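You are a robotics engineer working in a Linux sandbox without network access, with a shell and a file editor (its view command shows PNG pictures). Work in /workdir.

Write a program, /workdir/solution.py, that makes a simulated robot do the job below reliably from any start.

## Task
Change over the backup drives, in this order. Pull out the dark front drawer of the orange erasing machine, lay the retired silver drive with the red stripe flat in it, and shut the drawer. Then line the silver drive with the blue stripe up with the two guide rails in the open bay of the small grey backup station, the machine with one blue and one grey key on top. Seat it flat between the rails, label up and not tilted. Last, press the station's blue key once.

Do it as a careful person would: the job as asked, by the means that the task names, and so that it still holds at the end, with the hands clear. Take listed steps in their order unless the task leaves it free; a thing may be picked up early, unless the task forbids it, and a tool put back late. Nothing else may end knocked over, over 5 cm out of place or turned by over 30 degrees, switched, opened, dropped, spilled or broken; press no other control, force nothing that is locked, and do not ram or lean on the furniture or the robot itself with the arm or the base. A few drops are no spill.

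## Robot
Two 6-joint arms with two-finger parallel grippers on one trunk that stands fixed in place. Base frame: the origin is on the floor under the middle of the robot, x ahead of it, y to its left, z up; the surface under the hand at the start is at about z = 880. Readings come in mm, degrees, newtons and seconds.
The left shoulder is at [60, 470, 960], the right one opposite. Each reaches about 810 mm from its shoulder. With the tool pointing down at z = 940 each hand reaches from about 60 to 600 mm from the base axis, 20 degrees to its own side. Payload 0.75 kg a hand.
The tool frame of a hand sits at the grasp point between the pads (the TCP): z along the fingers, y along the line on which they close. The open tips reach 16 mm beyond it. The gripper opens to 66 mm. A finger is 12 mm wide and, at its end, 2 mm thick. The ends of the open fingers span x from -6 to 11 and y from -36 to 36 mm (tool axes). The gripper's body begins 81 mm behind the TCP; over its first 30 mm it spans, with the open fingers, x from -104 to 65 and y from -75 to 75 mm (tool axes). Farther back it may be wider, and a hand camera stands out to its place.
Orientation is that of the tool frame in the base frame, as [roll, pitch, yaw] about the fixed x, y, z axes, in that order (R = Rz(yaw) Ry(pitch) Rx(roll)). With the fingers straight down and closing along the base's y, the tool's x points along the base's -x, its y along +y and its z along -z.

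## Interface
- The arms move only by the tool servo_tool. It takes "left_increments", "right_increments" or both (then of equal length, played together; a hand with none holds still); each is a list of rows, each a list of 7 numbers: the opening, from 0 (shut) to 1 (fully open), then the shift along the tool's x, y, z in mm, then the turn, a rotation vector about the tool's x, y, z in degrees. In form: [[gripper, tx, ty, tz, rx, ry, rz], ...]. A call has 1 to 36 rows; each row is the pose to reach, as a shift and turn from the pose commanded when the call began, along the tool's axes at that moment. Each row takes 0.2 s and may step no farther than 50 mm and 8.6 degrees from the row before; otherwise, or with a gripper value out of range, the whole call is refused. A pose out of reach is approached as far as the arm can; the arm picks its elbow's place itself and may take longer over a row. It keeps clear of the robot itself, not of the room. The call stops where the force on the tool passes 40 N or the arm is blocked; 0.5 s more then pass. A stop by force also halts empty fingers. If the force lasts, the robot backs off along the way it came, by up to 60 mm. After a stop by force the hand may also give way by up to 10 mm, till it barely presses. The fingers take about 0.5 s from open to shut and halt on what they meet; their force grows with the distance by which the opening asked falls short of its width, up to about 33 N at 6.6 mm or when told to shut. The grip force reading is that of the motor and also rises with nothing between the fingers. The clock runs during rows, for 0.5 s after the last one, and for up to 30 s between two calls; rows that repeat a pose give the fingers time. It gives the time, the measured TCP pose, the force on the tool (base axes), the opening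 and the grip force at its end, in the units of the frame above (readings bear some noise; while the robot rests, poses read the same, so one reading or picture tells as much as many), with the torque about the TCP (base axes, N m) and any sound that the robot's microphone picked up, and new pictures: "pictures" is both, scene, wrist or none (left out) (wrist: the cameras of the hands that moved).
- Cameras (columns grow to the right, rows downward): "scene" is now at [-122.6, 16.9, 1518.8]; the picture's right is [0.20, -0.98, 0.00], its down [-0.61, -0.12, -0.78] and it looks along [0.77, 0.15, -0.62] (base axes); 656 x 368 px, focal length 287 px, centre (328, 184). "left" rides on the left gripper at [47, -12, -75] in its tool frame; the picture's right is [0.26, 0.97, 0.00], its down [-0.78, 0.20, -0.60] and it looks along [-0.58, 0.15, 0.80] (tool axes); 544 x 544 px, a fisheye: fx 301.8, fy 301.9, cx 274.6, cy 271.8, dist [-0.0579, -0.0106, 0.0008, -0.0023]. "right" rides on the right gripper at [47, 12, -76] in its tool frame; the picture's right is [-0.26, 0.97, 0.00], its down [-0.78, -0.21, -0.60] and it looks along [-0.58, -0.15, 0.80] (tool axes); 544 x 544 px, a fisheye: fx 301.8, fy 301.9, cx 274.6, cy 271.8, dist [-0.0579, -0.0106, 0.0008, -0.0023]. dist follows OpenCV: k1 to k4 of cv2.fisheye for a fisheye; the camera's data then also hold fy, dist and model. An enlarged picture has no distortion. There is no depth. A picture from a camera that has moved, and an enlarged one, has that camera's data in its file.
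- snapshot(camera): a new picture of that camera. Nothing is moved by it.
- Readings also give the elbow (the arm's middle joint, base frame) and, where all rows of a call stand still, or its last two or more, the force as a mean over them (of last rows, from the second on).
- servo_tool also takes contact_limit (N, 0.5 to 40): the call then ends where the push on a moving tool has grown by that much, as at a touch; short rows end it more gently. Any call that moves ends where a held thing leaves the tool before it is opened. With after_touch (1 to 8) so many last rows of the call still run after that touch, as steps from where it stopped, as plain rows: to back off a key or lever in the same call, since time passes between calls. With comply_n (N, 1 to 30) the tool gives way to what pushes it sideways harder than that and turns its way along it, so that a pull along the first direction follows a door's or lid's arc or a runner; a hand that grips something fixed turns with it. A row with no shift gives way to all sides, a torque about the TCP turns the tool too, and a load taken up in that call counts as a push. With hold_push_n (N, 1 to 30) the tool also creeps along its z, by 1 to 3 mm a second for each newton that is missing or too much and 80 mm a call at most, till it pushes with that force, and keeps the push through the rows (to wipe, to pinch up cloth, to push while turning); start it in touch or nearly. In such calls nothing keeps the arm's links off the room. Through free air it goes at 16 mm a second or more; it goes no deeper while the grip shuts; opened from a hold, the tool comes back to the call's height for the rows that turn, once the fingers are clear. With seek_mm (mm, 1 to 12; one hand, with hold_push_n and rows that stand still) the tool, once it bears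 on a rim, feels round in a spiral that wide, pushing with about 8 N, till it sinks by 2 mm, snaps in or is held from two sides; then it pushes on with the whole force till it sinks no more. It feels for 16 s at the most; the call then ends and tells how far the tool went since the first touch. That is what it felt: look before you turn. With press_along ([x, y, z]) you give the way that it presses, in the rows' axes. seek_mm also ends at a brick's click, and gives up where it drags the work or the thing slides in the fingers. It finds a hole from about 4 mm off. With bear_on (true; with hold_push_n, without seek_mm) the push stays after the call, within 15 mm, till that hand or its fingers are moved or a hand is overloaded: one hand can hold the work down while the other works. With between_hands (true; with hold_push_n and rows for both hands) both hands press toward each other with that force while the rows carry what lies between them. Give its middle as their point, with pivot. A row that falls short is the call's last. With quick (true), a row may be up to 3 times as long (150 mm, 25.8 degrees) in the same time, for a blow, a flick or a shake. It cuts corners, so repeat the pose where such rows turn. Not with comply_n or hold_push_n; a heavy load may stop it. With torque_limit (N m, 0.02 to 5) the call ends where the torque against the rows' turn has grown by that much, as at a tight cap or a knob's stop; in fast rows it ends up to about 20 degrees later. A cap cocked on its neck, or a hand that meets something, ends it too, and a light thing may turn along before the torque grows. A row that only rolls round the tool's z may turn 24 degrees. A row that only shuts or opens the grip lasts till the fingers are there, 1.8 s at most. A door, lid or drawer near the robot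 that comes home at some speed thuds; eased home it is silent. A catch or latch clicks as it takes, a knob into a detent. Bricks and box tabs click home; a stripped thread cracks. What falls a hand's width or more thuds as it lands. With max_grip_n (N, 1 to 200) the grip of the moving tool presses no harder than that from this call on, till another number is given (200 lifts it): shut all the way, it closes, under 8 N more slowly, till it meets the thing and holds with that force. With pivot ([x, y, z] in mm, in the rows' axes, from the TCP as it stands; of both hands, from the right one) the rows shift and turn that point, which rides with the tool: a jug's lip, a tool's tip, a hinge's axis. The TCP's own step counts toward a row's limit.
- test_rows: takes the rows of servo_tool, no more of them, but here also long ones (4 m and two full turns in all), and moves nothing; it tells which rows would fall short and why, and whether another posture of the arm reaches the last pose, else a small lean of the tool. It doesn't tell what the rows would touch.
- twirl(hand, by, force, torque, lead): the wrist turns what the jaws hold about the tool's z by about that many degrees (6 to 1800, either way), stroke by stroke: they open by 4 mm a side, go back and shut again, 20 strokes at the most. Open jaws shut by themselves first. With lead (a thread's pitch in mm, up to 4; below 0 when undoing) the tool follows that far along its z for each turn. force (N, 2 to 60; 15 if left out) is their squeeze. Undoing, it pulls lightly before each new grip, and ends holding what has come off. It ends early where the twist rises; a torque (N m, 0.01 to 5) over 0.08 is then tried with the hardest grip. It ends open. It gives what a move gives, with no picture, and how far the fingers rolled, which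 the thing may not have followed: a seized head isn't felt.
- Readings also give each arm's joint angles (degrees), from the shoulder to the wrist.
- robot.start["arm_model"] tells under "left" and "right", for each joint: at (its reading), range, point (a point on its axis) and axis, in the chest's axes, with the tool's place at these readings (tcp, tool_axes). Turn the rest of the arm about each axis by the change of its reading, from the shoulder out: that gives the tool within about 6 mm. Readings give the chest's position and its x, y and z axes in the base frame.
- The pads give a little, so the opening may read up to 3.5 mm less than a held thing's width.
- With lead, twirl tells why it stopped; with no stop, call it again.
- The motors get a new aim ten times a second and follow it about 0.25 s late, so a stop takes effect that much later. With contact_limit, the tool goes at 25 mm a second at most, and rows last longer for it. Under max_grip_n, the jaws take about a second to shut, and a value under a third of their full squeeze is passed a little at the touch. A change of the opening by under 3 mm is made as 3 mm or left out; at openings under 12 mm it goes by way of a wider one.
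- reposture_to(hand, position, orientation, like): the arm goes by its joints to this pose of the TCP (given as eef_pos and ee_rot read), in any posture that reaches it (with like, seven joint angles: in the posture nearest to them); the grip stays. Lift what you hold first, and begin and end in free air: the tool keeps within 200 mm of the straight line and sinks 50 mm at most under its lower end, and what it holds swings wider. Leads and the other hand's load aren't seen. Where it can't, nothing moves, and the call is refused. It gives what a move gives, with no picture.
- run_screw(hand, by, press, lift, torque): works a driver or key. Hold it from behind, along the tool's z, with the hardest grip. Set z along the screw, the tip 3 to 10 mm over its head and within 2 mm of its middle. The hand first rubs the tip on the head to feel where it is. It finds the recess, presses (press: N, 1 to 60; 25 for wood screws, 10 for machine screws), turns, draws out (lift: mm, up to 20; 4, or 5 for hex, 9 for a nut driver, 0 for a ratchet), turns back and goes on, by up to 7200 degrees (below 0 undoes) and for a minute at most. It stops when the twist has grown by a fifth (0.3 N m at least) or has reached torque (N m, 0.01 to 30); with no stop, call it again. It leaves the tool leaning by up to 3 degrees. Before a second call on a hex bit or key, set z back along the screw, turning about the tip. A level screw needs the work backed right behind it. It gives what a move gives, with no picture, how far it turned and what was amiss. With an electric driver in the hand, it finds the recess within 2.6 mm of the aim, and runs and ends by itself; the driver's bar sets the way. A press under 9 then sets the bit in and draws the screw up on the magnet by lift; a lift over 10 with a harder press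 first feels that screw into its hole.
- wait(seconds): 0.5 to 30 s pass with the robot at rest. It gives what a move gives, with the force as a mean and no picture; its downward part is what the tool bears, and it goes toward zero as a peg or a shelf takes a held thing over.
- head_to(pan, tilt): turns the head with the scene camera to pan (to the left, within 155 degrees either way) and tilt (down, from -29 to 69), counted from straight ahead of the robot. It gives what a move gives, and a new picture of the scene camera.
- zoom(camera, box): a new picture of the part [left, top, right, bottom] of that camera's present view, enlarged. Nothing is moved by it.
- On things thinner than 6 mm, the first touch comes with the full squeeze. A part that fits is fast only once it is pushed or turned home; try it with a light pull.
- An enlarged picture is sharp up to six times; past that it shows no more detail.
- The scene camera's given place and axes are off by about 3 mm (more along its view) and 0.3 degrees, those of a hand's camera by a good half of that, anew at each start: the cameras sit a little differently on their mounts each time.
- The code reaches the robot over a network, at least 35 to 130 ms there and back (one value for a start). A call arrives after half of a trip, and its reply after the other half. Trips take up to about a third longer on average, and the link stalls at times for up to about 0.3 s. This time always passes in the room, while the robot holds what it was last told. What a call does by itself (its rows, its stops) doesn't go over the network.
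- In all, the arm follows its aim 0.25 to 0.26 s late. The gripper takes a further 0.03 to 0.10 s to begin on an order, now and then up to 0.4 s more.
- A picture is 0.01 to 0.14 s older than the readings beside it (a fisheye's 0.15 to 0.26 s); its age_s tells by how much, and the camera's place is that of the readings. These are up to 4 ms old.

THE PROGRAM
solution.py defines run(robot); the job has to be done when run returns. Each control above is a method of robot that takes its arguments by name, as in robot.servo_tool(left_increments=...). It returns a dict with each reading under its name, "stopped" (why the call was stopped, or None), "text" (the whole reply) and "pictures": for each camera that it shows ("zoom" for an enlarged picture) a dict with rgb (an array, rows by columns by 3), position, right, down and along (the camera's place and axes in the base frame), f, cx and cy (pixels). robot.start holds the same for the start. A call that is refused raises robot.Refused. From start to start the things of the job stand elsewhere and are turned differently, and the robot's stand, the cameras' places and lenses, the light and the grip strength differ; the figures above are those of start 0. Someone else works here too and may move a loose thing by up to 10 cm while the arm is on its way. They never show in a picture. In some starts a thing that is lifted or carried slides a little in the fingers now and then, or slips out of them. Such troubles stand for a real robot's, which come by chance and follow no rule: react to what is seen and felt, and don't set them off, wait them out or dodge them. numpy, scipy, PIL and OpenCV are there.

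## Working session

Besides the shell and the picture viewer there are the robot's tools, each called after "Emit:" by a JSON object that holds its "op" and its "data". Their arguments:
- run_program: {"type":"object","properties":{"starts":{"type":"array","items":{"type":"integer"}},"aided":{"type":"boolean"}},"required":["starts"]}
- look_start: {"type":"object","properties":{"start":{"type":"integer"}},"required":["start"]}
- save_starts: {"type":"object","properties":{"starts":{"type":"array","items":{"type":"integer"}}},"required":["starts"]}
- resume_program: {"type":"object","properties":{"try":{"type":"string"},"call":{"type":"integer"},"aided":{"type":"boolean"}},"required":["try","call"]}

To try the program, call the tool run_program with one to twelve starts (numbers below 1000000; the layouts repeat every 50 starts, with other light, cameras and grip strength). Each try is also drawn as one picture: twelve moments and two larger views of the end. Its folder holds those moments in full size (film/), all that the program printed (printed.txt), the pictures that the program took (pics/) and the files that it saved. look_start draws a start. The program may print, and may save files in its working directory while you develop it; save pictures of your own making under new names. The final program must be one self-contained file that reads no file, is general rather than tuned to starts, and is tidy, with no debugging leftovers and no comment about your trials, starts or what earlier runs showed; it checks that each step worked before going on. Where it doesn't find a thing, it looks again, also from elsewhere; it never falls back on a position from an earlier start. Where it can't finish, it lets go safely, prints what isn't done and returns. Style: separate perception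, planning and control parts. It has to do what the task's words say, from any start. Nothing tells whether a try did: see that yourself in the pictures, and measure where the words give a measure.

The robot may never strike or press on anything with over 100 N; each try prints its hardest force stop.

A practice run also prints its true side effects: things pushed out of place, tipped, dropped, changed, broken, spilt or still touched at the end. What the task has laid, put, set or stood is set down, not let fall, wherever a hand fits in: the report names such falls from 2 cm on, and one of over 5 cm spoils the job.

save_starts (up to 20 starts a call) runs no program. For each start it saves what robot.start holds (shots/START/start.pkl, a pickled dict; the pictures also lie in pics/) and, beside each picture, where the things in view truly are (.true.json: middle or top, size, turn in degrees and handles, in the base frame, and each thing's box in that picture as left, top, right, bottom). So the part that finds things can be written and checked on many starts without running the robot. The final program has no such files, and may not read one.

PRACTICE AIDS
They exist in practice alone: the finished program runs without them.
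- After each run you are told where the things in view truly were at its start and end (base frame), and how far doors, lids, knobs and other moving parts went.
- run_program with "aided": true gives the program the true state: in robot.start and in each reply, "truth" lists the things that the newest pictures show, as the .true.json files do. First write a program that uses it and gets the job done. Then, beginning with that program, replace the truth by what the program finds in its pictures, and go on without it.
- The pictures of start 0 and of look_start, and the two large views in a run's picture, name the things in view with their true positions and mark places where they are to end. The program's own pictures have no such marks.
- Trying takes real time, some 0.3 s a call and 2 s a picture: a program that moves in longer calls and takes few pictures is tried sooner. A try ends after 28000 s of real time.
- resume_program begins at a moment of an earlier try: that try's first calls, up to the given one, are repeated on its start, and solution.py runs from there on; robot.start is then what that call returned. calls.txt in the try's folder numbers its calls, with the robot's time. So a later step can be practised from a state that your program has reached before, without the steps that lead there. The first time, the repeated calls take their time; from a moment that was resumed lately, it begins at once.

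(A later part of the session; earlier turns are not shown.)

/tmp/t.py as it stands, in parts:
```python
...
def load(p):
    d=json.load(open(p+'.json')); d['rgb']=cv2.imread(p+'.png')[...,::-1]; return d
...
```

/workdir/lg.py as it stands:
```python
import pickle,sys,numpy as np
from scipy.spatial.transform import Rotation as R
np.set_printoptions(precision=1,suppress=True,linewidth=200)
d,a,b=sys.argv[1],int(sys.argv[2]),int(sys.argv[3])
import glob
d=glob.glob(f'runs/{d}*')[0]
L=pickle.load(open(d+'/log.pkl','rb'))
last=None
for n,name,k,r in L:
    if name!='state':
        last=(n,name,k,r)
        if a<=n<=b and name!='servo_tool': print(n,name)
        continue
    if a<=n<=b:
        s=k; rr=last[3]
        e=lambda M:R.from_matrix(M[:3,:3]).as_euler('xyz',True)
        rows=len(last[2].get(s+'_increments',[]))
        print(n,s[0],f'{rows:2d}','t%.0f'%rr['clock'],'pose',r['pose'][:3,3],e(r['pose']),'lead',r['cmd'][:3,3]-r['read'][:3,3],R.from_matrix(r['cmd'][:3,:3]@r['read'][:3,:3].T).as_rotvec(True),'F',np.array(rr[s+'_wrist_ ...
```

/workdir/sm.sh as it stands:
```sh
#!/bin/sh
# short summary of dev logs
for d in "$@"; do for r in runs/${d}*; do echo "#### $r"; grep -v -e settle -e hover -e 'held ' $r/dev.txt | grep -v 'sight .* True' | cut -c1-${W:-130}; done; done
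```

View /tmp/m.png

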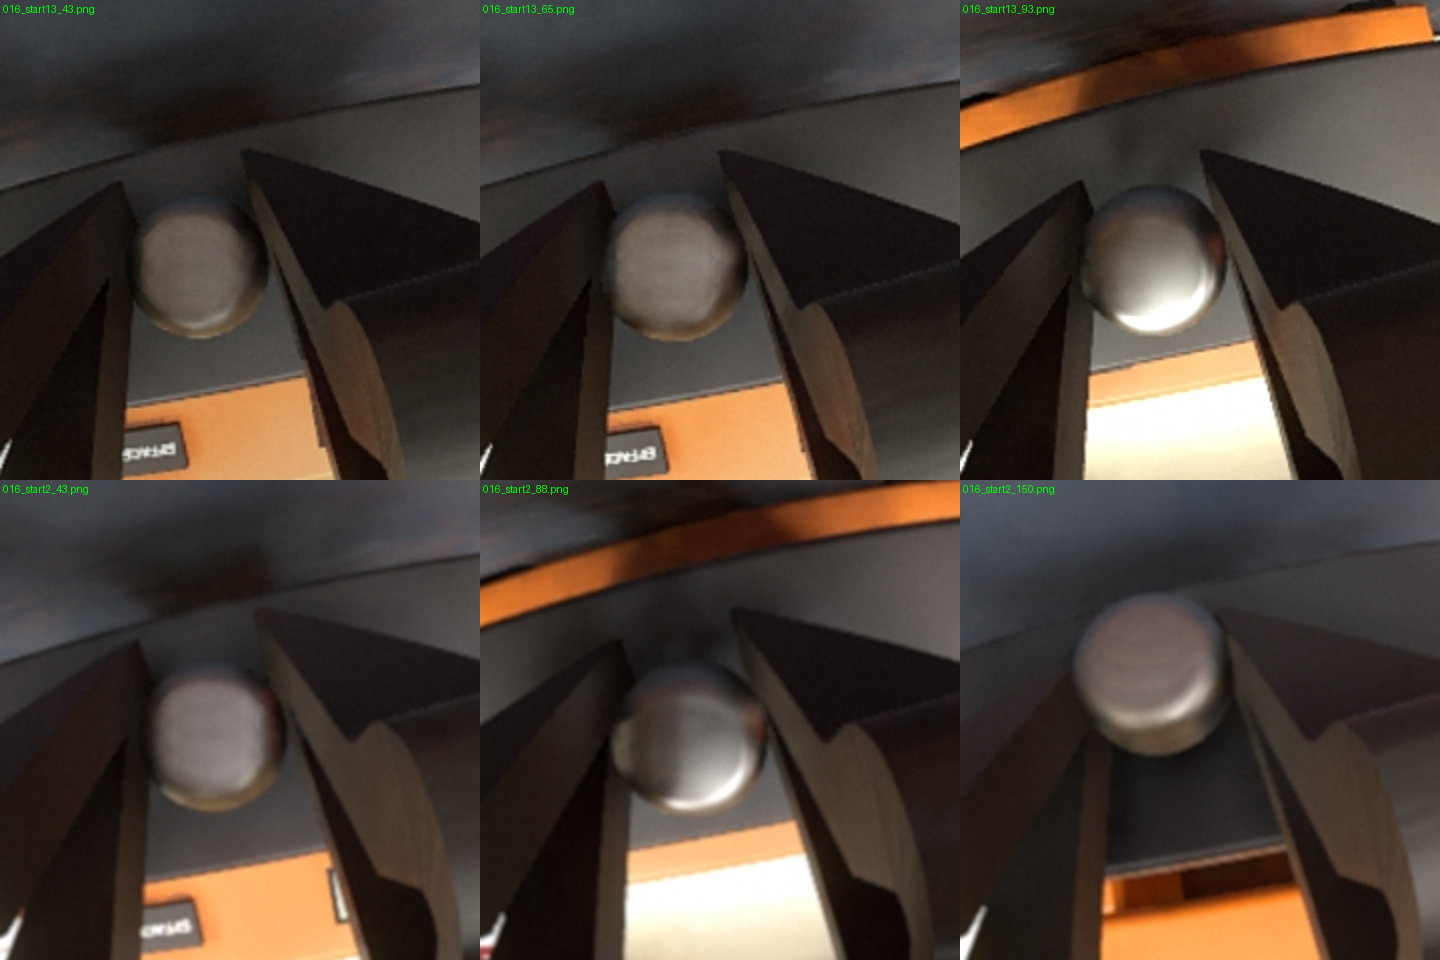

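```bash
cd /workdir && grep -h "out of reach" runs/015*/dev.txt | cut -c1-220; python lg.py 015_start13 73 92 | grep -v zoom; python - <<'E'
import pickle,numpy as np
np.set_printoptions(precision=1,suppress=True)
for s in (0,13):
    m=pickle.load(open(f'shots/{s}/start.pkl','rb'))['arm_model']['left']
    P=np.array(m['point']); print(np.array(m['at']),m['range']); print(P); print(np.array(m['tcp']))
    print([np.linalg.norm(P[j]-P[i]).round(1) for i,j in ((1,3),(3,5))],np.linalg.norm(m['tcp']-P[5]))
E
```

```text
[ 74]    | right hand out of reach, approached as far as the arm can: row 20 (row 20: joint 2 at its end (1 is at the shoulder); short by 11.0 mm and 2.0 degrees)
[ 13]    | left hand out of reach, approached as far as the arm can: row 16 (row 16: the arm is stretched; short by 17.0 mm and 2.0 degrees)
[225]    | left hand out of reach, approached as far as the arm can: row 3 (row 3: the arm is stretched; short by 6.0 mm and 0.0 degrees)
[235]    | left hand out of reach, approached as far as the arm can: row 3 (row 3: the arm is stretched; short by 9.0 mm and 1.0 degrees)
74 r 20 t106 pose [163.2 107.6 957.1] [-109.1   -3.3  -94.8] lead [-3.   9.3  4.5] [-0.7 -1.8  0.3] F [  3.6 -18.5   2.4] gap 66.0
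75 r  2 t107 pose [163.2 107.9 958.1] [-109.1   -3.1  -94.8] lead [-3.   9.   3.5] [-0.9 -1.8  0.3] F [ 0.6 -3.1  4.3] gap 66.0
76 r  4 t108 pose [141.6  89.1 901.9] [-104.    -2.7  -94. ] lead [-2.5 12.5 27.6] [ 1.7 -1.2  0.7] F [-8.1 36.  -8.9] gap 66.0
77 r  2 t109 pose [141.4  92.9 926.2] [-104.5    0.   -92.6] lead [-1.9 13.  26.3] [ 1.7 -0.7  0.4] F [-7.4 35.  -6.9] gap 66.0
78 r  2 t110 pose [141.4  94.7 923.7] [-105.2    1.7  -92.5] lead [ 1.6 11.4  8.6] [-0.  -0.9 -0. ] F [-3.8  9.7  0.2] gap 66.0
79 r  2 t111 pose [144.9  93.2 912.9] [-105.3    0.6  -92.9] lead [ 1.4 11.3  1.8] [-0.6 -1.2 -0.1] F [  4.7 -24.5   4.1] gap 66.0
80 r  1 t112 pose [145.5  93.8 904.4] [-105.3   -0.1  -93.1] lead [ 0.7 10.6  3.4] [-0.6 -1.4  0. ] F [  2.8 -13.7   5.3] gap 66.0
81 r  2 t113 pose [168.6  88.4 885.2] [-104.9   -1.8  -93.3] lead [-0.2 13.5 22.5] [ 1.3 -1.4  0.3] F [-5.5 28.4 -6.1] gap 66.0
82 r  2 t114 pose [169.1  90.4 897.2] [-104.6   -0.9  -92.9] lead [-1.4 15.  29.3] [ 2.2 -0.9  0.4] F [-3.5 16.3 -8.6] gap 66.0
83 r  1 t115 pose [169.4  92.4 901.9] [-104.7   -0.2  -92.9] lead [-3.  14.6 31.3] [ 2.3 -0.6  0.4] F [ 1.4 -2.5 -7.9] gap 66.0
84 r  2 t116 pose [182.8  91.3 908.5] [-105.4    0.7  -93. ] lead [-0.  14.1 26.9] [ 1.7 -1.   0.4] F [-4.9 34.7 -7.9] gap 66.0
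85 r  1 t117 pose [185.1  91.1 908.4] [-105.3    0.6  -93. ] lead [ 0.6 13.9 22.5] [ 1.1 -1.3  0.4] F [-1.   6.9 -4.5] gap 66.0
86 r  1 t118 pose [185.2  92.1 908.5] [-105.2    0.5  -92.7] lead [ 1.2 12.8 17.9] [ 0.6 -1.4  0.2] F [-3.2  9.6 -2.4] gap 66.0
87 r  1 t119 pose [185.9  92.4 911.9] [-105.2    0.5  -93. ] lead [ 1.  11.5 10. ] [ 0.1 -1.6  0.2] F [  3.  -27.1   2.4] gap 66.0
88 r  1 t120 pose [185.8  92.3 910.1] [-105.2    0.8  -93.1] lead [ 0.9 10.3  3.9] [-0.7 -1.8  0.3] F [-0.8  0.1  4.1] gap 66.0
89 r  1 t120 pose [187.2  91.8 901.8] [-104.6   -0.1  -93. ] lead [-0.4  9.5  6.2] [-0.6 -1.4  0.4] F [  2.4 -20.5   4.4] gap 66.0
90 r 13 t125 pose [187.3  91.8 902. ] [-104.5   -0.1  -93. ] lead [-0.5  9.5  6. ] [-0.6 -1.3  0.4] F [-1.7  4.1  3. ] gap 8.7
91 r  3 t127 pose [187.3  90.2 910.2] [-104.6   -2.2  -92.6] lead [-0.6 11.1 29.7] [ 1.5 -1.4  0.1] F [ -5.1  33.  -10.1] gap 8.7
92 r  6 t128 pose [251.   89.1 922. ] [-104.6   -0.4  -93.2] lead [ 0.9 12.8 33.8] [ 2.  -1.6  0.3] F [-2.4 20.6 -8.4] gap 8.7
[ 37.9  -2.9   0.   80.7   0.1 102.8  37.7] [[-175.0, 175.0], [-104.0, 70.0], [0.0, 0.0], [2.0, 178.0], [-175.0, 175.0], [-105.0, 126.0], [-175.0, 175.0]]
[[ 60.  470.  -48. ]
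 [ 60.  470.    0. ]
 [ 60.  470.    0. ]
 [ 95.  442.7 302.6]
 [249.3 322.5 344.7]
 [326.4 262.4 365.8]
 [325.4 263.  261. ]]
[324.6 263.5 166. ]
[np.float64(305.8), np.float64(300.1)] 199.8111358258093
[ 49.3   2.5   0.   74.5  -0.  103.8  49.2] [[-175.0, 175.0], [-104.0, 70.0], [0.0, 0.0], [2.0, 178.0], [-175.0, 175.0], [-105.0, 126.0], [-175.0, 175.0]]
[[ 60.  470.  -48.1]
 [ 60.  470.    0. ]
 [ 60.  470.    0. ]
 [107.2 415.1 297.2]
 [234.3 267.3 342.2]
 [297.8 193.5 364.8]
 [296.8 194.6 260. ]]
[296.1 195.6 165. ]
[np.float64(305.9), np.float64(300.0)] 199.8182674331854
```

```bash
cd /workdir && for d in runs/015*; do echo $d; grep -e 'held ' $d/dev.txt | grep -v SETB | cut -c1-170; done; W=100 sh sm.sh 015_start3 015_start7 015_start1/ | grep -e drive -e touch -e '|' -e SETB -e sight| cut -c1-110
```

```text
runs/015_start1
[ 76] held red q 0.66 0.66 change [ 0.6  1.1 -2.7 -0.  -1.  -0. ] nose [-125.3  168.1   21.2] [ 0.4 14.4 -0. ] true [290.0, 68.0, 923.0] 0 14
[151] held blue q 0.70 0.70 change [-0.3  1.1 -2.9  0.3 -0.8 -0.5] nose [-236.2  -10.   -19.6] [-0.  14.3  1.2] true [289.0, 188.0, 922.0] 1 14
[156] held blue q 0.46 0.46 change [-2.4  1.9  0.6  0.1  0.3 -0.2] nose [-14.9  -0.3  21.7] [-0.3 15.1 -0.6] true [511.0, 199.0, 962.0] 0 15
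[159] held blue q 0.47 0.47 change [ 0.8  0.2 -0.4 -0.1  0.   0.1] nose [-14.1   0.9  11. ] [ 0.3 14.9  0.4] true [511.0, 200.0, 952.0] 0 15
[166] held blue q 0.49 0.49 change [ 0.2  0.2 -0.5  0.   0.2  0. ] nose [-15.1   0.3   5.7] [ 0.2 15.2 -0. ] true [510.0, 199.0, 947.0] 0 15
runs/015_start13
[ 93] held red q 0.88 0.88 change [-1.   0.5  0.8 -0.1 -1.7 -0.4] nose [-222.6  140.1   38.7] [  0.4 -12.9 176.3] true [291.0, 87.0, 914.0] 176 13
[172] held blue q 0.72 0.72 change [ 2.   3.3 -2.9  0.5 -0.9  0.3] nose [-235.5  -24.5  -14.3] [-1.4 14.   0.3] true [292.0, 225.0, 923.0] 0 14
[178] held blue q 0.46 0.46 change [ 2.6  9.9  1.5  0.5 -0.3  0.1] nose [-6.6  8.2 23. ] [ 0.3 15.   0.3] true [522.0, 258.0, 961.0] 0 15
[185] held blue q 0.46 0.46 change [ 0.7 -0.2 -0.2  0.1  0.2 -0.1] nose [-6.3  1.  12.6] [-0.3 15.1  0.6] true [522.0, 251.0, 951.0] 0 15
[188] held blue q 0.47 0.47 change [ 0.   0.2 -0.7 -0.   0.1  0. ] nose [-8.1 -0.7  7.3] [ 0.1 15.   0. ] true [520.0, 249.0, 945.0] 0 15
runs/015_start18
[ 72] held red q 0.75 0.75 change [ 4.   0.2 -4.9  0.2 -0.5 -0.1] nose [-122.   148.7   12.2] [ 0.3 14.6  9.6] true [345.0, 91.0, 912.0] 9 15
[166] held blue q 0.63 0.63 change [ 1.   0.2 -2.3 -0.3 -0.2 -0.5] nose [-233.8   22.8  -18.8] [-0.3 14.5  2.2] true [343.0, 271.0, 920.0] 2 14
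[171] held blue q 0.52 0.52 change [-1.4 -0.2 -1.   0.1  0.  -0.2] nose [-12.6  -1.4  20.8] [ 0.  15.  -0.3] true [564.0, 248.0, 960.0] 0 15
[174] held blue q 0.48 0.48 change [ 1.3  0.4 -0.7  0.   0.   0.1] nose [-12.    0.6  10.5] [ 0.  15.1  0.7] true [564.0, 249.0, 951.0] 0 15
[177] held blue q 0.48 0.48 change [ 0.9  0.4 -0.9 -0.1 -0.  -0.1] nose [-10.7   1.1   6.9] [-0.1 14.9  0.2] true [564.0, 250.0, 948.0] 0 15
runs/015_start2
[102] held red q 0.91 0.91 change [ 1.3  0.9 -3.1 -0.  -1.5  0.5] nose [-222.2  157.7   41.1] [  -0.3  -14.  -178.4] true [341.0, 10.0, 916.0] -178 14
[179] held blue q 0.58 0.58 change [ 0.2  0.8 -1.   0.1 -0.5 -0.2] nose [-238.1  -16.6  -14.9] [-0.8 14.4  1.3] true [338.0, 132.0, 925.0] 1 14
[184] held blue q 0.44 0.44 change [-1.   1.5 -0.3 -1.   0.1  0.2] nose [-13.3   1.5  21.8] [-1.3 14.9 -0. ] true [564.0, 152.0, 960.0] 0 15
[189] held blue q 0.34 0.34 change False nose False False true [565.0, 150.0, 952.0] 0 15
[196] held blue q 0.40 0.40 change [ 0.9  0.3 -0.3  0.1  0.2 -0.1] nose [-12.6  -0.5   6.9] [-0.  15.1 -0.2] true [564.0, 150.0, 947.0] 0 15
runs/015_start3
[ 96] held red q 0.72 0.72 change [ 0.7  0.8 -1.2 -0.2 -0.1  0.5] nose [-126.1  114.9   23. ] [ 0.4 15.3 -1.6] true [292.0, -33.0, 921.0] -2 15
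[171] held blue q 0.70 0.70 change [ 2.6 -2.1 -1.3 -0.2  0.1  0.7] nose [-233.7   -3.2  -20.6] [-0.6 15.7  0.7] true [292.0, 146.0, 918.0] 1 15
[176] held blue q 0.49 0.49 change [-1.6 -4.6 -1.2 -0.   0.2  0.1] nose [-11.3  -5.5  22.3] [ 0.1 15.1 -0.3] true [516.0, 145.0, 960.0] 0 15
[182] held blue q 0.51 0.51 change [ 0.9 -0.1 -0.6 -0.1  0.  -0. ] nose [-11.   -0.1  11.1] [ 0.1 14.7 -0.2] true [516.0, 150.0, 949.0] 0 14
[189] held blue q 0.49 0.49 change [-0.4 -0.1 -0.1 -0.   0.2 -0.1] nose [-10.9  -0.8   6.8] [-0.2 15.1 -0.1] true [516.0, 149.0, 945.0] 0 15
runs/015_start7
[ 76] held red q 0.92 0.92 change [ 2.5  0.1 -4.4  0.3 -1.3  0.5] nose [-219.7  161.9   38.7] [  -0.4  -13.7 -171.2] true [292.0, 70.0, 915.0] -171 14
[152] held blue q 0.74 0.74 change [ 3.7 -0.6 -2.6 -0.  -0.8  0.1] nose [-235.9   14.2  -20.9] [-0.3 15.   0. ] true [292.0, 214.0, 920.0] 0 15
[157] held blue q 0.51 0.51 change [ 0.3 -1.6  1.4  0.5 -0.2 -0.1] nose [-8.2 -3.6 24.6] [ 0.4 14.9 -0.3] true [518.0, 196.0, 965.0] 0 15
[160] held blue q 0.51 0.51 change [-0.2  0.3  0.3 -0.2  0.1  0.1] nose [-8.  -0.2 11.6] [-0.3 15.1  0.1] true [518.0, 199.0, 952.0] 0 15
[163] held blue q 0.51 0.51 change [ 0.1 -0.3 -0.  -0.   0.  -0. ] nose [-9.  -0.4  7.7] [-0.1 14.9  0.1] true [517.0, 199.0, 948.0] 0 15
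[ 12] drive red [311.6   1.8 889.5] yaw -21.2 tilt 0.0 q 0.93 0.93 true [313.0, 0.0, 885.0] -21 0 in
[ 12] touch ('left', 'swing', array([330.5,  33.2, 902.7]), array([-14.1,   0. ,   0. ]), 29)
[ 24] drive red [338.5 -68.  889.5] yaw -21.7 tilt 0.0 q 0.91 0.91 true [340.0, -70.0, 885.0] -22 0 
[ 24] touch ('right', 'drag', array([350.9, -71.7, 905.4]), array([-20.2,  -0. ,   0. ]), 0)
[ 36] drive red [319.2 -71.  889.5] yaw -21.7 tilt 0.0 q 0.92 0.92 true [320.0, -73.0, 885.0] -22 0 
[ 36] touch ('right', 'swing', array([ 300. , -102.2,  902.7]), array([14.4, -0.2, -0. ]), 30)
[ 48] drive red [316.8 -68.6 889.5] yaw -1.5 tilt 0.0 q 0.89 0.89 true [318.0, -71.0, 885.0] -2 0 in
[ 48] touch ('right', 'drag', array([331.7, -68.8, 906. ]), array([-97.6,  38.7,   0. ]), 0)
[ 60] drive red [223.9 -32.4 889.5] yaw -1.8 tilt 0.0 q 0.96 0.96 true [225.0, -34.0, 885.0] -2 0 in
[ 79] drive red [223.9 -32.4 889.5] yaw -1.8 tilt 0.0 q 0.96 0.96 true [225.0, -34.0, 885.0] -2 0 in
[ 82] drive red [223.9 -32.4 889.5] yaw -1.8 tilt 0.0 q 0.95 0.95 true [225.0, -34.0, 885.0] -2 0 in
[113] drive red [ 422.5 -145.9  926.9] yaw 2.2 tilt 0.5 q 0.97 0.97 true [422.0, -148.0, 924.0] 2 0 
[133] drive blue [319.  148.5 889.5] yaw -86.8 tilt 0.0 q 0.98 0.98 true [321.0, 147.0, 885.0] -87 0
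[133] touch ('left', 'swing', array([282.6, 152.6, 902.7]), array([ 31.6, -35.6,   0. ]), 95)
[145] drive blue [318.5 148.3 889.5] yaw -0.7 tilt 0.0 q 0.88 0.88 true [320.0, 147.0, 885.0] -1 0 i
[145] touch ('left', 'drag', array([333.4, 148.6, 906. ]), array([-99.7,  -2.6,   0. ]), 0)
[157] drive blue [224.7 150.3 889.5] yaw -0.1 tilt 0.0 q 0.89 0.89 true [226.0, 149.0, 885.0] 0 0 in
[201] drive blue [512.6 152.  927.1] yaw 0.6 tilt 0.4 q 0.91 0.91 true [513.0, 150.0, 925.0] 1 0 [-5
[201] touch ('left', 'drag', array([528.2, 154.4, 942.9]), array([67.4, -0.4, -0. ]), 0)
[213] drive blue [575.1 150.9 927.8] yaw 0.3 tilt 0.4 q 0.99 0.99 true [576.0, 149.0, 925.0] 0 0 [ 3
[222]    | heard: click
[ 12] drive red [285.6  53.3 889.5] yaw -107.5 tilt 0.0 q 0.91 0.91 true [287.0, 52.0, 885.0] -108 0
[ 12] touch ('left', 'swing', array([324.9,  48.6, 902.7]), array([-33.6, -29.7,   0. ]), -80)
[ 24] drive red [290.9  63.8 889.5] yaw -170.8 tilt 0.0 q 1.00 1.00 true [292.0, 62.0, 885.0] -171 0
[ 24] touch ('left', 'drag', array([305.8,  64. , 906. ]), array([-71.8,   1.5,   0. ]), 0)
[ 36] drive red [224.2  69.  889.5] yaw -171.1 tilt 0.0 q 1.00 1.00 true [225.0, 68.0, 885.0] -171 0
[ 58] drive red [224.3  69.  889.5] yaw -171.0 tilt 0.0 q 1.00 1.00 true [225.0, 68.0, 885.0] -171 0
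[ 61] drive red [224.2  69.  889.5] yaw -171.1 tilt 0.0 q 1.00 1.00 true [225.0, 68.0, 885.0] -171 0
[ 92] drive red [426.7 -99.9 923.6] yaw -178.4 tilt 0.7 q 1.00 1.00 true [424.0, -102.0, 924.0] -179
[113] drive blue [286.4 218.  889.5] yaw 87.1 tilt 0.0 q 0.86 0.86 true [288.0, 217.0, 885.0] 87 0 i
[113] touch ('left', 'swing', array([250. , 213.6, 902.7]), array([31.5, 35.8, -0. ]), -95)
[126] drive blue [283.4 218.8 889.5] yaw -0.6 tilt 0.0 q 1.00 1.00 true [285.0, 218.0, 885.0] -1 0 i
[126] touch ('left', 'drag', array([298.3, 219.1, 906. ]), array([-64.6,  -2.4,   0. ]), 0)
[138] drive blue [222.6 218.4 889.5] yaw -0.1 tilt 0.0 q 0.94 0.94 true [224.0, 218.0, 885.0] 0 0 in
[173] drive blue [515.4 203.4 925.3] yaw 0.6 tilt 0.4 q 0.99 0.99 true [512.0, 200.0, 925.0] 0 0 [-5
[173] touch ('left', 'drag', array([535. , 203.6, 941.8]), array([67.8, -1.2,  0. ]), 0)
[185] drive blue [580.7 201.  926.3] yaw 0.2 tilt 0.3 q 1.00 1.00 true [578.0, 198.0, 925.0] 0 0 [ 5
[196]    | heard: clickgrep: runs/015_start1/c007_scene.json/dev.txt: Not a directory
grep: runs/015_start1/c007_scene.png/dev.txt: Not a directory
grep: runs/015_start1/c008_zoom.json/dev.txt: Not a directory
grep: runs/015_start1/c008_zoom.png/dev.txt: Not a directory
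grep: runs/015_start1/c009_zoom.json/dev.txt: Not a directory
grep: runs/015_start1/c009_zoom.png/dev.txt: Not a directory
grep: runs/015_start1/c010_zoom.json/dev.txt: Not a directory
grep: runs/015_start1/c010_zoom.png/dev.txt: Not a directory
grep: runs/015_start1/c011_zoom.json/dev.txt: Not a directory
grep: runs/015_start1/c011_zoom.png/dev.txt: Not a directory
grep: runs/015_start1/c012_zoom.json/dev.txt: Not a directory
grep: runs/015_start1/c012_zoom.png/dev.txt: Not a directory
grep: runs/015_start1/c014_left.json/dev.txt: Not a directory
grep: runs/015_start1/c014_left.png/dev.txt: Not a directory
grep: runs/015_start1/c023_zoom.json/dev.txt: Not a directory
grep: runs/015_start1/c023_zoom.png/dev.txt: Not a directory
grep: runs/015_start1/c024_zoom.json/dev.txt: Not a directory
grep: runs/015_start1/c024_zoom.png/dev.txt: Not a directory
grep: runs/015_start1/c026_left.json/dev.txt: Not a directory
grep: runs/015_start1/c026_left.png/dev.txt: Not a directory
grep: runs/015_start1/c035_zoom.json/dev.txt: Not a directory
grep: runs/015_start1/c035_zoom.png/dev.txt: Not a directory
grep: runs/015_start1/c036_zoom.json/dev.txt: Not a directory
grep: runs/015_start1/c036_zoom.png/dev.txt: Not a directory
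grep: runs/015_start1/c037_zoom.json/dev.txt: Not a directory
grep: runs/015_start1/c037_zoom.png/dev.txt: Not a directory
grep: runs/015_start1/c039_right.json/dev.txt: Not a directory
grep: runs/015_start1/c039_right.png/dev.txt: Not a directory
grep: runs/015_start1/c055_zoom.json/dev.txt: Not a directory
grep: runs/015_start1/c055_zoom.png/dev.txt: Not a directory
grep: runs/015_start1/c056_zoom.json/dev.txt: Not a directory
grep: runs/015_start1/c056_zoom.png/dev.txt: Not a directory
grep: runs/015_start1/c057_zoom.json/dev.txt: Not a directory
grep: runs/015_start1/c057_zoom.png/dev.txt: Not a directory
grep: runs/015_start1/c058_zoom.json/dev.txt: Not a directory
grep: runs/015_start1/c058_zoom.png/dev.txt: Not a directory
grep: runs/015_start1/c059_zoom.json/dev.txt: Not a directory
grep: runs/015_start1/c059_zoom.png/dev.txt: Not a directory
grep: runs/015_start1/c061_right.json/dev.txt: Not a directory
grep: runs/015_start1/c061_right.png/dev.txt: Not a directory
grep: runs/015_start1/c076_zoom.json/dev.txt: Not a directory
grep: runs/015_start1/c076_zoom.png/dev.txt: Not a directory
grep: runs/015_start1/c093_zoom.json/dev.txt: Not a directory
grep: runs/015_start1/c093_zoom.png/dev.txt: Not a directory
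grep: runs/015_start1/c094_zoom.json/dev.txt: Not a directory
grep: runs/015_start1/c094_zoom.png/dev.txt: Not a directory
grep: runs/015_start1/c095_zoom.json/dev.txt: Not a directory
grep: runs/015_start1/c095_zoom.png/dev.txt: Not a directory
grep: runs/015_start1/c113_zoom.json/dev.txt: Not a directory
grep: runs/015_start1/c113_zoom.png/dev.txt: Not a directory
grep: runs/015_start1/c114_zoom.json/dev.txt: Not a directory
grep: runs/015_start1/c114_zoom.png/dev.txt: Not a directory
grep: runs/015_start1/c115_zoom.json/dev.txt: Not a directory
grep: runs/015_start1/c115_zoom.png/dev.txt: Not a directory
grep: runs/015_start1/c117_left.json/dev.txt: Not a directory
grep: runs/015_start1/c117_left.png/dev.txt: Not a directory
grep: runs/015_start1/c126_zoom.json/dev.txt: Not a directory
grep: runs/015_start1/c126_zoom.png/dev.txt: Not a directory
grep: runs/015_start1/c127_zoom.json/dev.txt: Not a directory
grep: runs/015_start1/c127_zoom.png/dev.txt: Not a directory
grep: runs/015_start1/c129_left.json/dev.txt: Not a directory
grep: runs/015_start1/c129_left.png/dev.txt: Not a directory
grep: runs/015_start1/c138_zoom.json/dev.txt: Not a directory
grep: runs/015_start1/c138_zoom.png/dev.txt: Not a directory
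grep: runs/015_start1/c139_zoom.json/dev.txt: Not a directory
grep: runs/015_start1/c139_zoom.png/dev.txt: Not a directory
grep: runs/015_start1/c141_left.json/dev.txt: Not a directory
grep: runs/015_start1/c141_left.png/dev.txt: Not a directory
grep: runs/015_start1/c151_zoom.json/dev.txt: Not a directory
grep: runs/015_start1/c151_zoom.png/dev.txt: Not a directory
grep: runs/015_start1/c156_zoom.json/dev.txt: Not a directory
grep: runs/015_start1/c156_zoom.png/dev.txt: Not a directory
grep: runs/015_start1/c159_zoom.json/dev.txt: Not a directory
grep: runs/015_start1/c159_zoom.png/dev.txt: Not a directory
grep: runs/015_start1/c166_zoom.json/dev.txt: Not a directory
grep: runs/015_start1/c166_zoom.png/dev.txt: Not a directory
grep: runs/015_start1/c175_zoom.json/dev.txt: Not a directory
grep: runs/015_start1/c175_zoom.png/dev.txt: Not a directory
grep: runs/015_start1/c176_zoom.json/dev.txt: Not a directory
grep: runs/015_start1/c176_zoom.png/dev.txt: Not a directory
grep: runs/015_start1/c178_left.json/dev.txt: Not a directory
grep: runs/015_start1/c178_left.png/dev.txt: Not a directory
grep: runs/015_start1/c187_zoom.json/dev.txt: Not a directory
grep: runs/015_start1/c187_zoom.png/dev.txt: Not a directory
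grep: runs/015_start1/c188_zoom.json/dev.txt: Not a directory
grep: runs/015_start1/c188_zoom.png/dev.txt: Not a directory
grep: runs/015_start1/c189_zoom.json/dev.txt: Not a directory
grep: runs/015_start1/c189_zoom.png/dev.txt: Not a directory
grep: runs/015_start1/c191_left.json/dev.txt: Not a directory
grep: runs/015_start1/c191_left.png/dev.txt: Not a directory
grep: runs/015_start1/c204_zoom.json/dev.txt: Not a directory
grep: runs/015_start1/c204_zoom.png/dev.txt: Not a directory
grep: runs/015_start1/calls.txt/dev.txt: Not a directory
grep: runs/015_start1/dev.txt/dev.txt: Not a directory
grep: runs/015_start1/film/dev.txt: No such file or directory
grep: runs/015_start1/film.png/dev.txt: Not a directory
grep: runs/015_start1/log.pkl/dev.txt: Not a directory
grep: runs/015_start1/pics/dev.txt: No such file or directory
grep: runs/015_start1/printed.txt/dev.txt: Not a directory
grep: runs/015_start1/solution.py/dev.txt: Not a directory
```

```bash
cd /workdir && ls && wc -l src/*.py && cat mk.sh && cat src/a_geometry.py
```

```text
__pycache__
ba.py
devlib.py
exp.py
jl.py
joints.py
kin.py
lg.py
mk.py
mk.sh
mont.py
pics
runs
shots
sm.sh
solution.py
solution_lib.py
src
start0
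t_hand.py
t_joint.py
t_plan.py
t_scene.py
tab.py
tg.py
tmp
util.py
vis0.py
x_knob.py
  111 src/a_geometry.py
  392 src/b_perception.py
  231 src/c_planning.py
  435 src/d_control.py
   66 src/z_dev.py
 1235 total
cd /workdir; cat src/a_*.py src/b_*.py src/c_*.py src/d_*.py > solution.py
[ "$1" = final ] || cat src/z_dev.py >> solution.py
[ -n "$2" ] && cat "$2" >> solution.py
python -m py_compile solution.py && wc -l solution.py
"""Change over the backup drives.

A drive is wider than the gripper opens, so it is first turned and slid on the desk until one
end overhangs the front edge, and then taken by its faces. The file has four parts: geometry,
perception (pictures to poses), planning (poses to hand paths) and control (arms and the job).
Lengths are in mm and angles in degrees; poses are 4 x 4 matrices in the base frame.
"""
from collections import namedtuple
from itertools import combinations, product

import cv2
import numpy as np
from scipy.ndimage import map_coordinates
from scipy.spatial.transform import Rotation
from scipy.stats import siegelslopes

# ======================================================================================
# Geometry
# ======================================================================================

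DESK_Z = 880.0

# Drive frame: middle of the label face, x from the striped end to the connector end.
DRIVE_LENGTH, DRIVE_WIDTH, DRIVE_HEIGHT = 100.0, 70.0, 9.5
DRIVE_Z = DESK_Z + DRIVE_HEIGHT

# Station frame: middle of the bay's floor, x into the bay.
DECK_Z = DESK_Z + 40.0
DECK_FRONT = -87.0
BLUE_KEY = (88.0, 28.0, 50.0)
BUSY_LAMP = (54.0, -52.5, 25.0)

# Eraser frame: middle of the foot of the front face, x into the machine.
KNOB = (-36.0, 0.0, 56.0)
PANEL_FRONT = -15.0
DRAWER_TRAVEL = 145.0
TRAY_FLOOR = 39.0

# Desk frame: on the top's front edge, x across the desk. The inlay begins behind a wooden rim.
RIM_WIDTH = 18.0

FINGERTIP = 16.0
FULL_GAP = 66.0
SHOULDERS = {"left": np.array([60.0, 470.0, 960.0]), "right": np.array([60.0, -470.0, 960.0])}


def turn(rotation_vector):
    return Rotation.from_rotvec(rotation_vector, degrees=True).as_matrix()


def turn_vector(rotation):
    return Rotation.from_matrix(rotation).as_rotvec(degrees=True)


def frame(position=(0, 0, 0), rotation=np.eye(3)):
    pose = np.eye(4)
    pose[:3, :3], pose[:3, 3] = rotation, position
    return pose


def level(x, y, z, yaw=0.0):
    return frame((x, y, z), turn((0, 0, yaw)))


def inverse(pose):
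    return frame(-pose[:3, :3].T @ pose[:3, 3], pose[:3, :3].T)


def place(pose, points):
    return np.asarray(points, float) @ pose[:3, :3].T + pose[:3, 3]


def shifted(pose, shift):
    return frame(pose[:3, 3] + shift, pose[:3, :3])


def difference(pose, other):
    """The shift and turn, in base axes, that lead from other to pose."""
    return np.r_[pose[:3, 3] - other[:3, 3], turn_vector(pose[:3, :3] @ other[:3, :3].T)]


def displaced(pose, change):
    return frame(pose[:3, 3] + change[:3], turn(change[3:]) @ pose[:3, :3])


def yaw_of(pose):
    return np.degrees(np.arctan2(pose[1, 0], pose[0, 0]))


def tilt_of(pose):
    return np.degrees(np.arccos(np.clip(pose[2, 2], -1, 1)))


def wrap(angle, period=360.0):
    return (angle + period / 2) % period - period / 2


def aim(yaw, dip, roll=0.0):
    """Tool rotation: fingers head along yaw, dip below level; at roll 0 they close sideways."""
    fingers_down = np.diag([-1.0, 1.0, -1.0])
    return turn((0, 0, yaw)) @ turn((0, dip - 90, 0)) @ fingers_down @ turn((0, 0, roll))


def motions(steps):
    """Poses from rows of (shift, rotation vector)."""
    steps = np.atleast_2d(steps)
    poses = np.tile(np.eye(4), (len(steps), 1, 1))
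    poses[:, :3, :3], poses[:, :3, 3] = turn(steps[:, 3:]), steps[:, :3]
    return poses
```

```bash
cd /workdir && cat src/c_planning.py
```

```text
# ======================================================================================
# Planning
# ======================================================================================

# A touch presses a fingertip on a drive and moves it through path; opening is 0 or 1.
Touch = namedtuple("Touch", "side opening path")

EDGE_INSET = 19.0  # of a drive's middle when it is ready to be taken
GRASP_DIP = 15.0
GRIP_DEPTH = 24.0
ROLLS = {"left": 90.0, "right": -90.0}  # fingers close vertically, camera on the outer side
HAND_HULL = np.array(list(product(np.linspace(-104, 65, 7), np.linspace(-75, 75, 6), (-81, -130))))


def park_pose(side):
    return frame((260, 0.9 * SHOULDERS[side][1], 1125), aim(0, 90))


def tip_at(point, rotation, tip=(4.0, 0.0, FINGERTIP)):
    """The hand pose that has the given rotation and puts its point tip at point."""
    return frame(point - rotation @ tip, rotation)


def bearing(side, point):
    x, y, _ = point - SHOULDERS[side]
    return np.degrees(np.arctan2(y, x))


def is_feasible(site, side, hand):
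    """Whether the arm reaches the pose and the gripper's body keeps off the eraser."""
    wrist = place(hand, (0, 0, -200)) - SHOULDERS[side]
    hull = place(inverse(site.eraser) @ hand, HAND_HULL)
    hits = np.all((hull > (-18, -137, 0)) & (hull < (270, 137, 182)), axis=1)
    return 190 < np.linalg.norm(wrist) < 585 and not hits.any()


def sides_by_distance(point):
    return sorted(SHOULDERS, key=lambda side: np.linalg.norm(SHOULDERS[side] - point))


def look_pose(rotation, thing, ahead=85.0):
    """A pose from which the hand camera sees a drive past the fingers."""
    return tip_at(thing[:3, 3], rotation, (22.0, 0.0, ahead))


def plan_drag(site, points):
    """Draw a drive through points with the shut fingers pressed on it."""
    middle = np.mean(points, axis=0)
    for dip, side, share in product((75, 60, 48), sides_by_distance(middle), (1.0, 0.4)):
        path = [tip_at(point, aim(share * bearing(side, middle), dip)) for point in points]
        if all(is_feasible(site, side, hand) for hand in path):
            return Touch(side, 0.0, path)
    return None


def plan_swing(site, drive, angle):
    """Turn a drive on the spot: one open finger pins a corner, the other pushes the long side."""
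    sense, slack = np.sign(angle), 8.0
    for side in sides_by_distance(drive[:3, 3]):
        options = []
        for end, flip in product((-1, 1), repeat=2):
            pin = np.array([39.0 * end, 24.0 * end * sense, 0.0])
            pusher = np.array([-23.0 * end, 50.0 * end * sense, -5.5])
            across = flip * (pusher - pin) / np.linalg.norm(pusher - pin)
            down = across * across[2] - (0, 0, 1)
            down /= np.linalg.norm(down)
            start = tip_at((pin + pusher) / 2, np.c_[np.cross(across, down), across, down], (1.5, 0, FINGERTIP))
            closed_up = level(*pin, sense * slack) @ frame(-pin) @ start
            path = [drive @ start] + [drive @ level(0, 0, 0, a) @ closed_up for a in np.linspace(0, angle, 9)]
            twist = abs(wrap(yaw_of(path[5]) - 180 - bearing(side, drive[:3, 3])))
            if twist <= 90 and all(is_feasible(site, side, hand) for hand in path):
                options.append((twist, path))
        if options:
            return Touch(side, 1.0, min(options, key=lambda option: option[0])[1])
    return None


def obstacles(site, clutter):
    """Clutter and the machines' fronts, as points on the desk."""
    fronts = [place(site.eraser, [(-8, y, 0) for y in range(-125, 126, 3)]),
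              place(site.station, [(DECK_FRONT, y, 0) for y in range(-65, 66, 3)])]
    return np.vstack([clutter, *fronts])


def sweep_cost(drive, goal, points):
    """Length of a straight slide, plus a penalty for whatever the drive would run into."""
    way = place(inverse(drive), goal)[:2]
    local = place(inverse(drive), points)[:, None, :2] - np.linspace(0, 1, 12)[:, None] * way
    return np.linalg.norm(way) + 5 * np.all(np.abs(local) < (54, 39), axis=-1).any(1).sum()


def crowding(spot, points, radius):
    return np.sum(np.linalg.norm((points - spot)[:, :2], axis=1) < radius)


def drag_drive(site, drive, goal):
    """Press a little behind the drive's middle, so that it can't tip over the desk's edge."""
    offset = 15 * site.desk[:3, 0]
    return plan_drag(site, [drive[:3, 3] + offset, goal + offset])


def plan_turning(site, drive, skew, points):
    """Swing the drive where it lies if there is room, or else drag it to where there is."""
    angle = -skew / np.ceil(abs(skew) / 100)
    inset, across, _ = place(inverse(site.desk), drive[:3, 3])
    swing = plan_swing(site, drive, angle) if inset > 56 else None
    cost_here = np.inf if swing is None else 20 * crowding(drive[:3, 3], points, 65)
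    spots = raster(site.desk, np.arange(68, 160, 10), across + np.arange(-160, 161, 10), DRIVE_Z).reshape(-1, 3)
    costs = [30 + sweep_cost(drive, spot, points) + 20 * crowding(spot, points, 73) for spot in spots]
    for k in np.argsort(costs):
        if costs[k] >= cost_here:
            break
        moved = frame(spots[k], drive[:3, :3])
        margins = [shifted(moved, (x, y, 0)) for x, y in ((0, 0), (8, 8), (8, -8))]
        if all(plan_swing(site, pose, angle) for pose in margins):
            return drag_drive(site, drive, spots[k])
    return swing


def edge_lanes(site, colour):
    """Ranges along the desk's edge from which a drive can be taken and carried to its place."""
    if colour == "blue":
        middle = place(inverse(site.desk), site.station[:3, 3])[1]
        return [(middle - 70, min(middle + 70, 290))]
    middle = place(inverse(site.desk), site.eraser[:3, 3])[1]
    return [(middle + 108, min(middle + 175, 100)), (max(middle - 175, -290), middle - 108)]


def skew_of(site, drive, colour):
    """The turn away from square; the blue drive has to point its connector at the station."""
    return wrap(yaw_of(drive) - yaw_of(site.desk), 360 if colour == "blue" else 180)


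def is_ready(site, drive, colour):
    inset, across, _ = place(inverse(site.desk), drive[:3, 3])
    in_lane = any(low < across < high for low, high in edge_lanes(site, colour))
    return in_lane and abs(inset - EDGE_INSET) < 6 and abs(skew_of(site, drive, colour)) < 13


def plan_staging(site, drive, colour, clutter):
    """The next touch that brings a drive nearer to lying square and overhanging the edge."""
    points, skew = obstacles(site, clutter), skew_of(site, drive, colour)
    if abs(skew) > 11:
        return plan_turning(site, drive, skew, points)
    lanes = np.concatenate([np.arange(low + 10, high - 9, 5) for low, high in edge_lanes(site, colour)])
    spots = raster(site.desk, [EDGE_INSET], lanes, DRIVE_Z)[0]
    return drag_drive(site, drive, min(spots, key=lambda spot: sweep_cost(drive, spot, points)))


def plan_grasp(site, side, drive):
    """The look pose, the way in under the overhanging end, and the expected pose in the hand."""
    heading = yaw_of(site.desk) + wrap(yaw_of(drive) - yaw_of(site.desk), 180)
    square = level(*drive[:3, 3], heading)
    inset = place(inverse(site.desk), drive[:3, 3])[0]
    rotation = aim(0, GRASP_DIP, ROLLS[side])
    look = square @ frame((-inset - 55, -28 * np.sign(ROLLS[side]), 80), rotation)
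    way_in = [square @ frame((-inset - back, 0, height - DRIVE_HEIGHT), rotation)
              for back, height in ((58, 45), (55, 26), (32, 24), (14, 24))]
    held = frame(rotation=turn((0, GRASP_DIP, 0))) @ frame((FINGERTIP - GRIP_DEPTH + 50, 0, DRIVE_HEIGHT / 2))
    return look, way_in, inverse(frame(rotation=rotation)) @ held


def nose_at(origin, x, y, z, pitch):
    """Pose of a carried drive, pitched nose down, with its nose's lower edge at x, y, z."""
    return origin @ frame((x, y, z), turn((0, pitch, 0))) @ frame((-DRIVE_LENGTH / 2, 0, DRIVE_HEIGHT))


def plan_tray_release(site, side, hand, nose):
    """Hand poses and openings that let the drive's rear end slide down the lower finger."""
    lower = -np.sign(ROLLS[side])
    start = place(inverse(site.eraser) @ hand, (1.5, lower * DRIVE_HEIGHT / 2, FINGERTIP))
    dip = np.degrees(np.arcsin(-hand[2, 2]))
    end = np.array([nose - 87, start[1], TRAY_FLOOR + 9])
    poses, openings = [], np.linspace(0.22, 1, 12)
    for share, opening in zip(np.linspace(0.05, 1, 12), openings):
        rotation = aim(0, dip + share * (62 - dip), ROLLS[side])
        tip = (1.5, lower * opening * FULL_GAP / 2, FINGERTIP)
        poses.append(site.eraser @ tip_at(start + share * (end - start), rotation, tip))
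    return poses, openings


def drawer_hand(site, x, z=0.0):
    """The right hand at the knob's height, x from where the shut drawer's knob is."""
    return site.eraser @ frame(np.add(KNOB, (x, 0, z)), aim(0, 35))


def lies_in_tray(site, drive):
    """Whether the drive lies flat on the floor of the drawer, which is pulled out."""
    corners = place(inverse(site.eraser) @ drive, list(product((-50, 50), (-35, 35), (-DRIVE_HEIGHT,))))
    inside = np.all((corners > (-152, -58, TRAY_FLOOR - 9)) & (corners < (30, 58, TRAY_FLOOR + 9)))
    return inside and tilt_of(drive) < 4


def bay_offsets(site, drive):
    """Rows for the drive's two ends, the one nearer the robot first: x and y in the bay."""
    ends = place(inverse(site.station) @ drive, [(-50, 0, 0), (50, 0, 0)])[:, :2]
    return ends[np.argsort(ends[:, 0])]


def is_on_deck(site, drive):
    x, y, z = place(inverse(site.station), drive[:3, 3])
    return DECK_FRONT < x < 30 and abs(y) < 55 and 0 < z < 28


def is_seated(site, drive):
    ends = bay_offsets(site, drive)
    return tilt_of(drive) < 2 and np.all(np.abs(ends[:, 1]) < 3.5) and ends[1, 0] > 46.5


def plan_seating(site, drive):
    """The next touch for a drive on the deck: an end off its rail first, then all the way in."""
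    local = inverse(site.station) @ drive
    ends = bay_offsets(site, drive)
    if tilt_of(drive) < 2 and np.all(np.abs(ends[:, 1]) < 5):
        start = place(local, (0, 0, 0)) + (np.clip(-40 - local[0, 3], 0, 25), 0, 0)
        goal = (start[0] + 58 - ends[1, 0], 0, start[2])
    else:
        reach = 30 if np.argmax(np.abs(ends[:, 1])) else -30
        x = np.clip(local[0, 3] + reach, DECK_FRONT + 15, 20)
        start = place(local, ((x - local[0, 3]) / local[0, 0], 0, 0))
        goal = (start[0], -3 * np.sign(start[1]), start[2])
    return plan_drag(site, place(site.station, [start, goal]))


def plan_key(site):
    """The look pose and the pose with the left fingertips on the blue key."""
    key = place(site.station, BLUE_KEY)
    rotation = aim(bearing("left", key), 46)
    return tip_at(key + (-45, 0, 40), rotation), tip_at(key, rotation, (6.0, 0.0, FINGERTIP))
```

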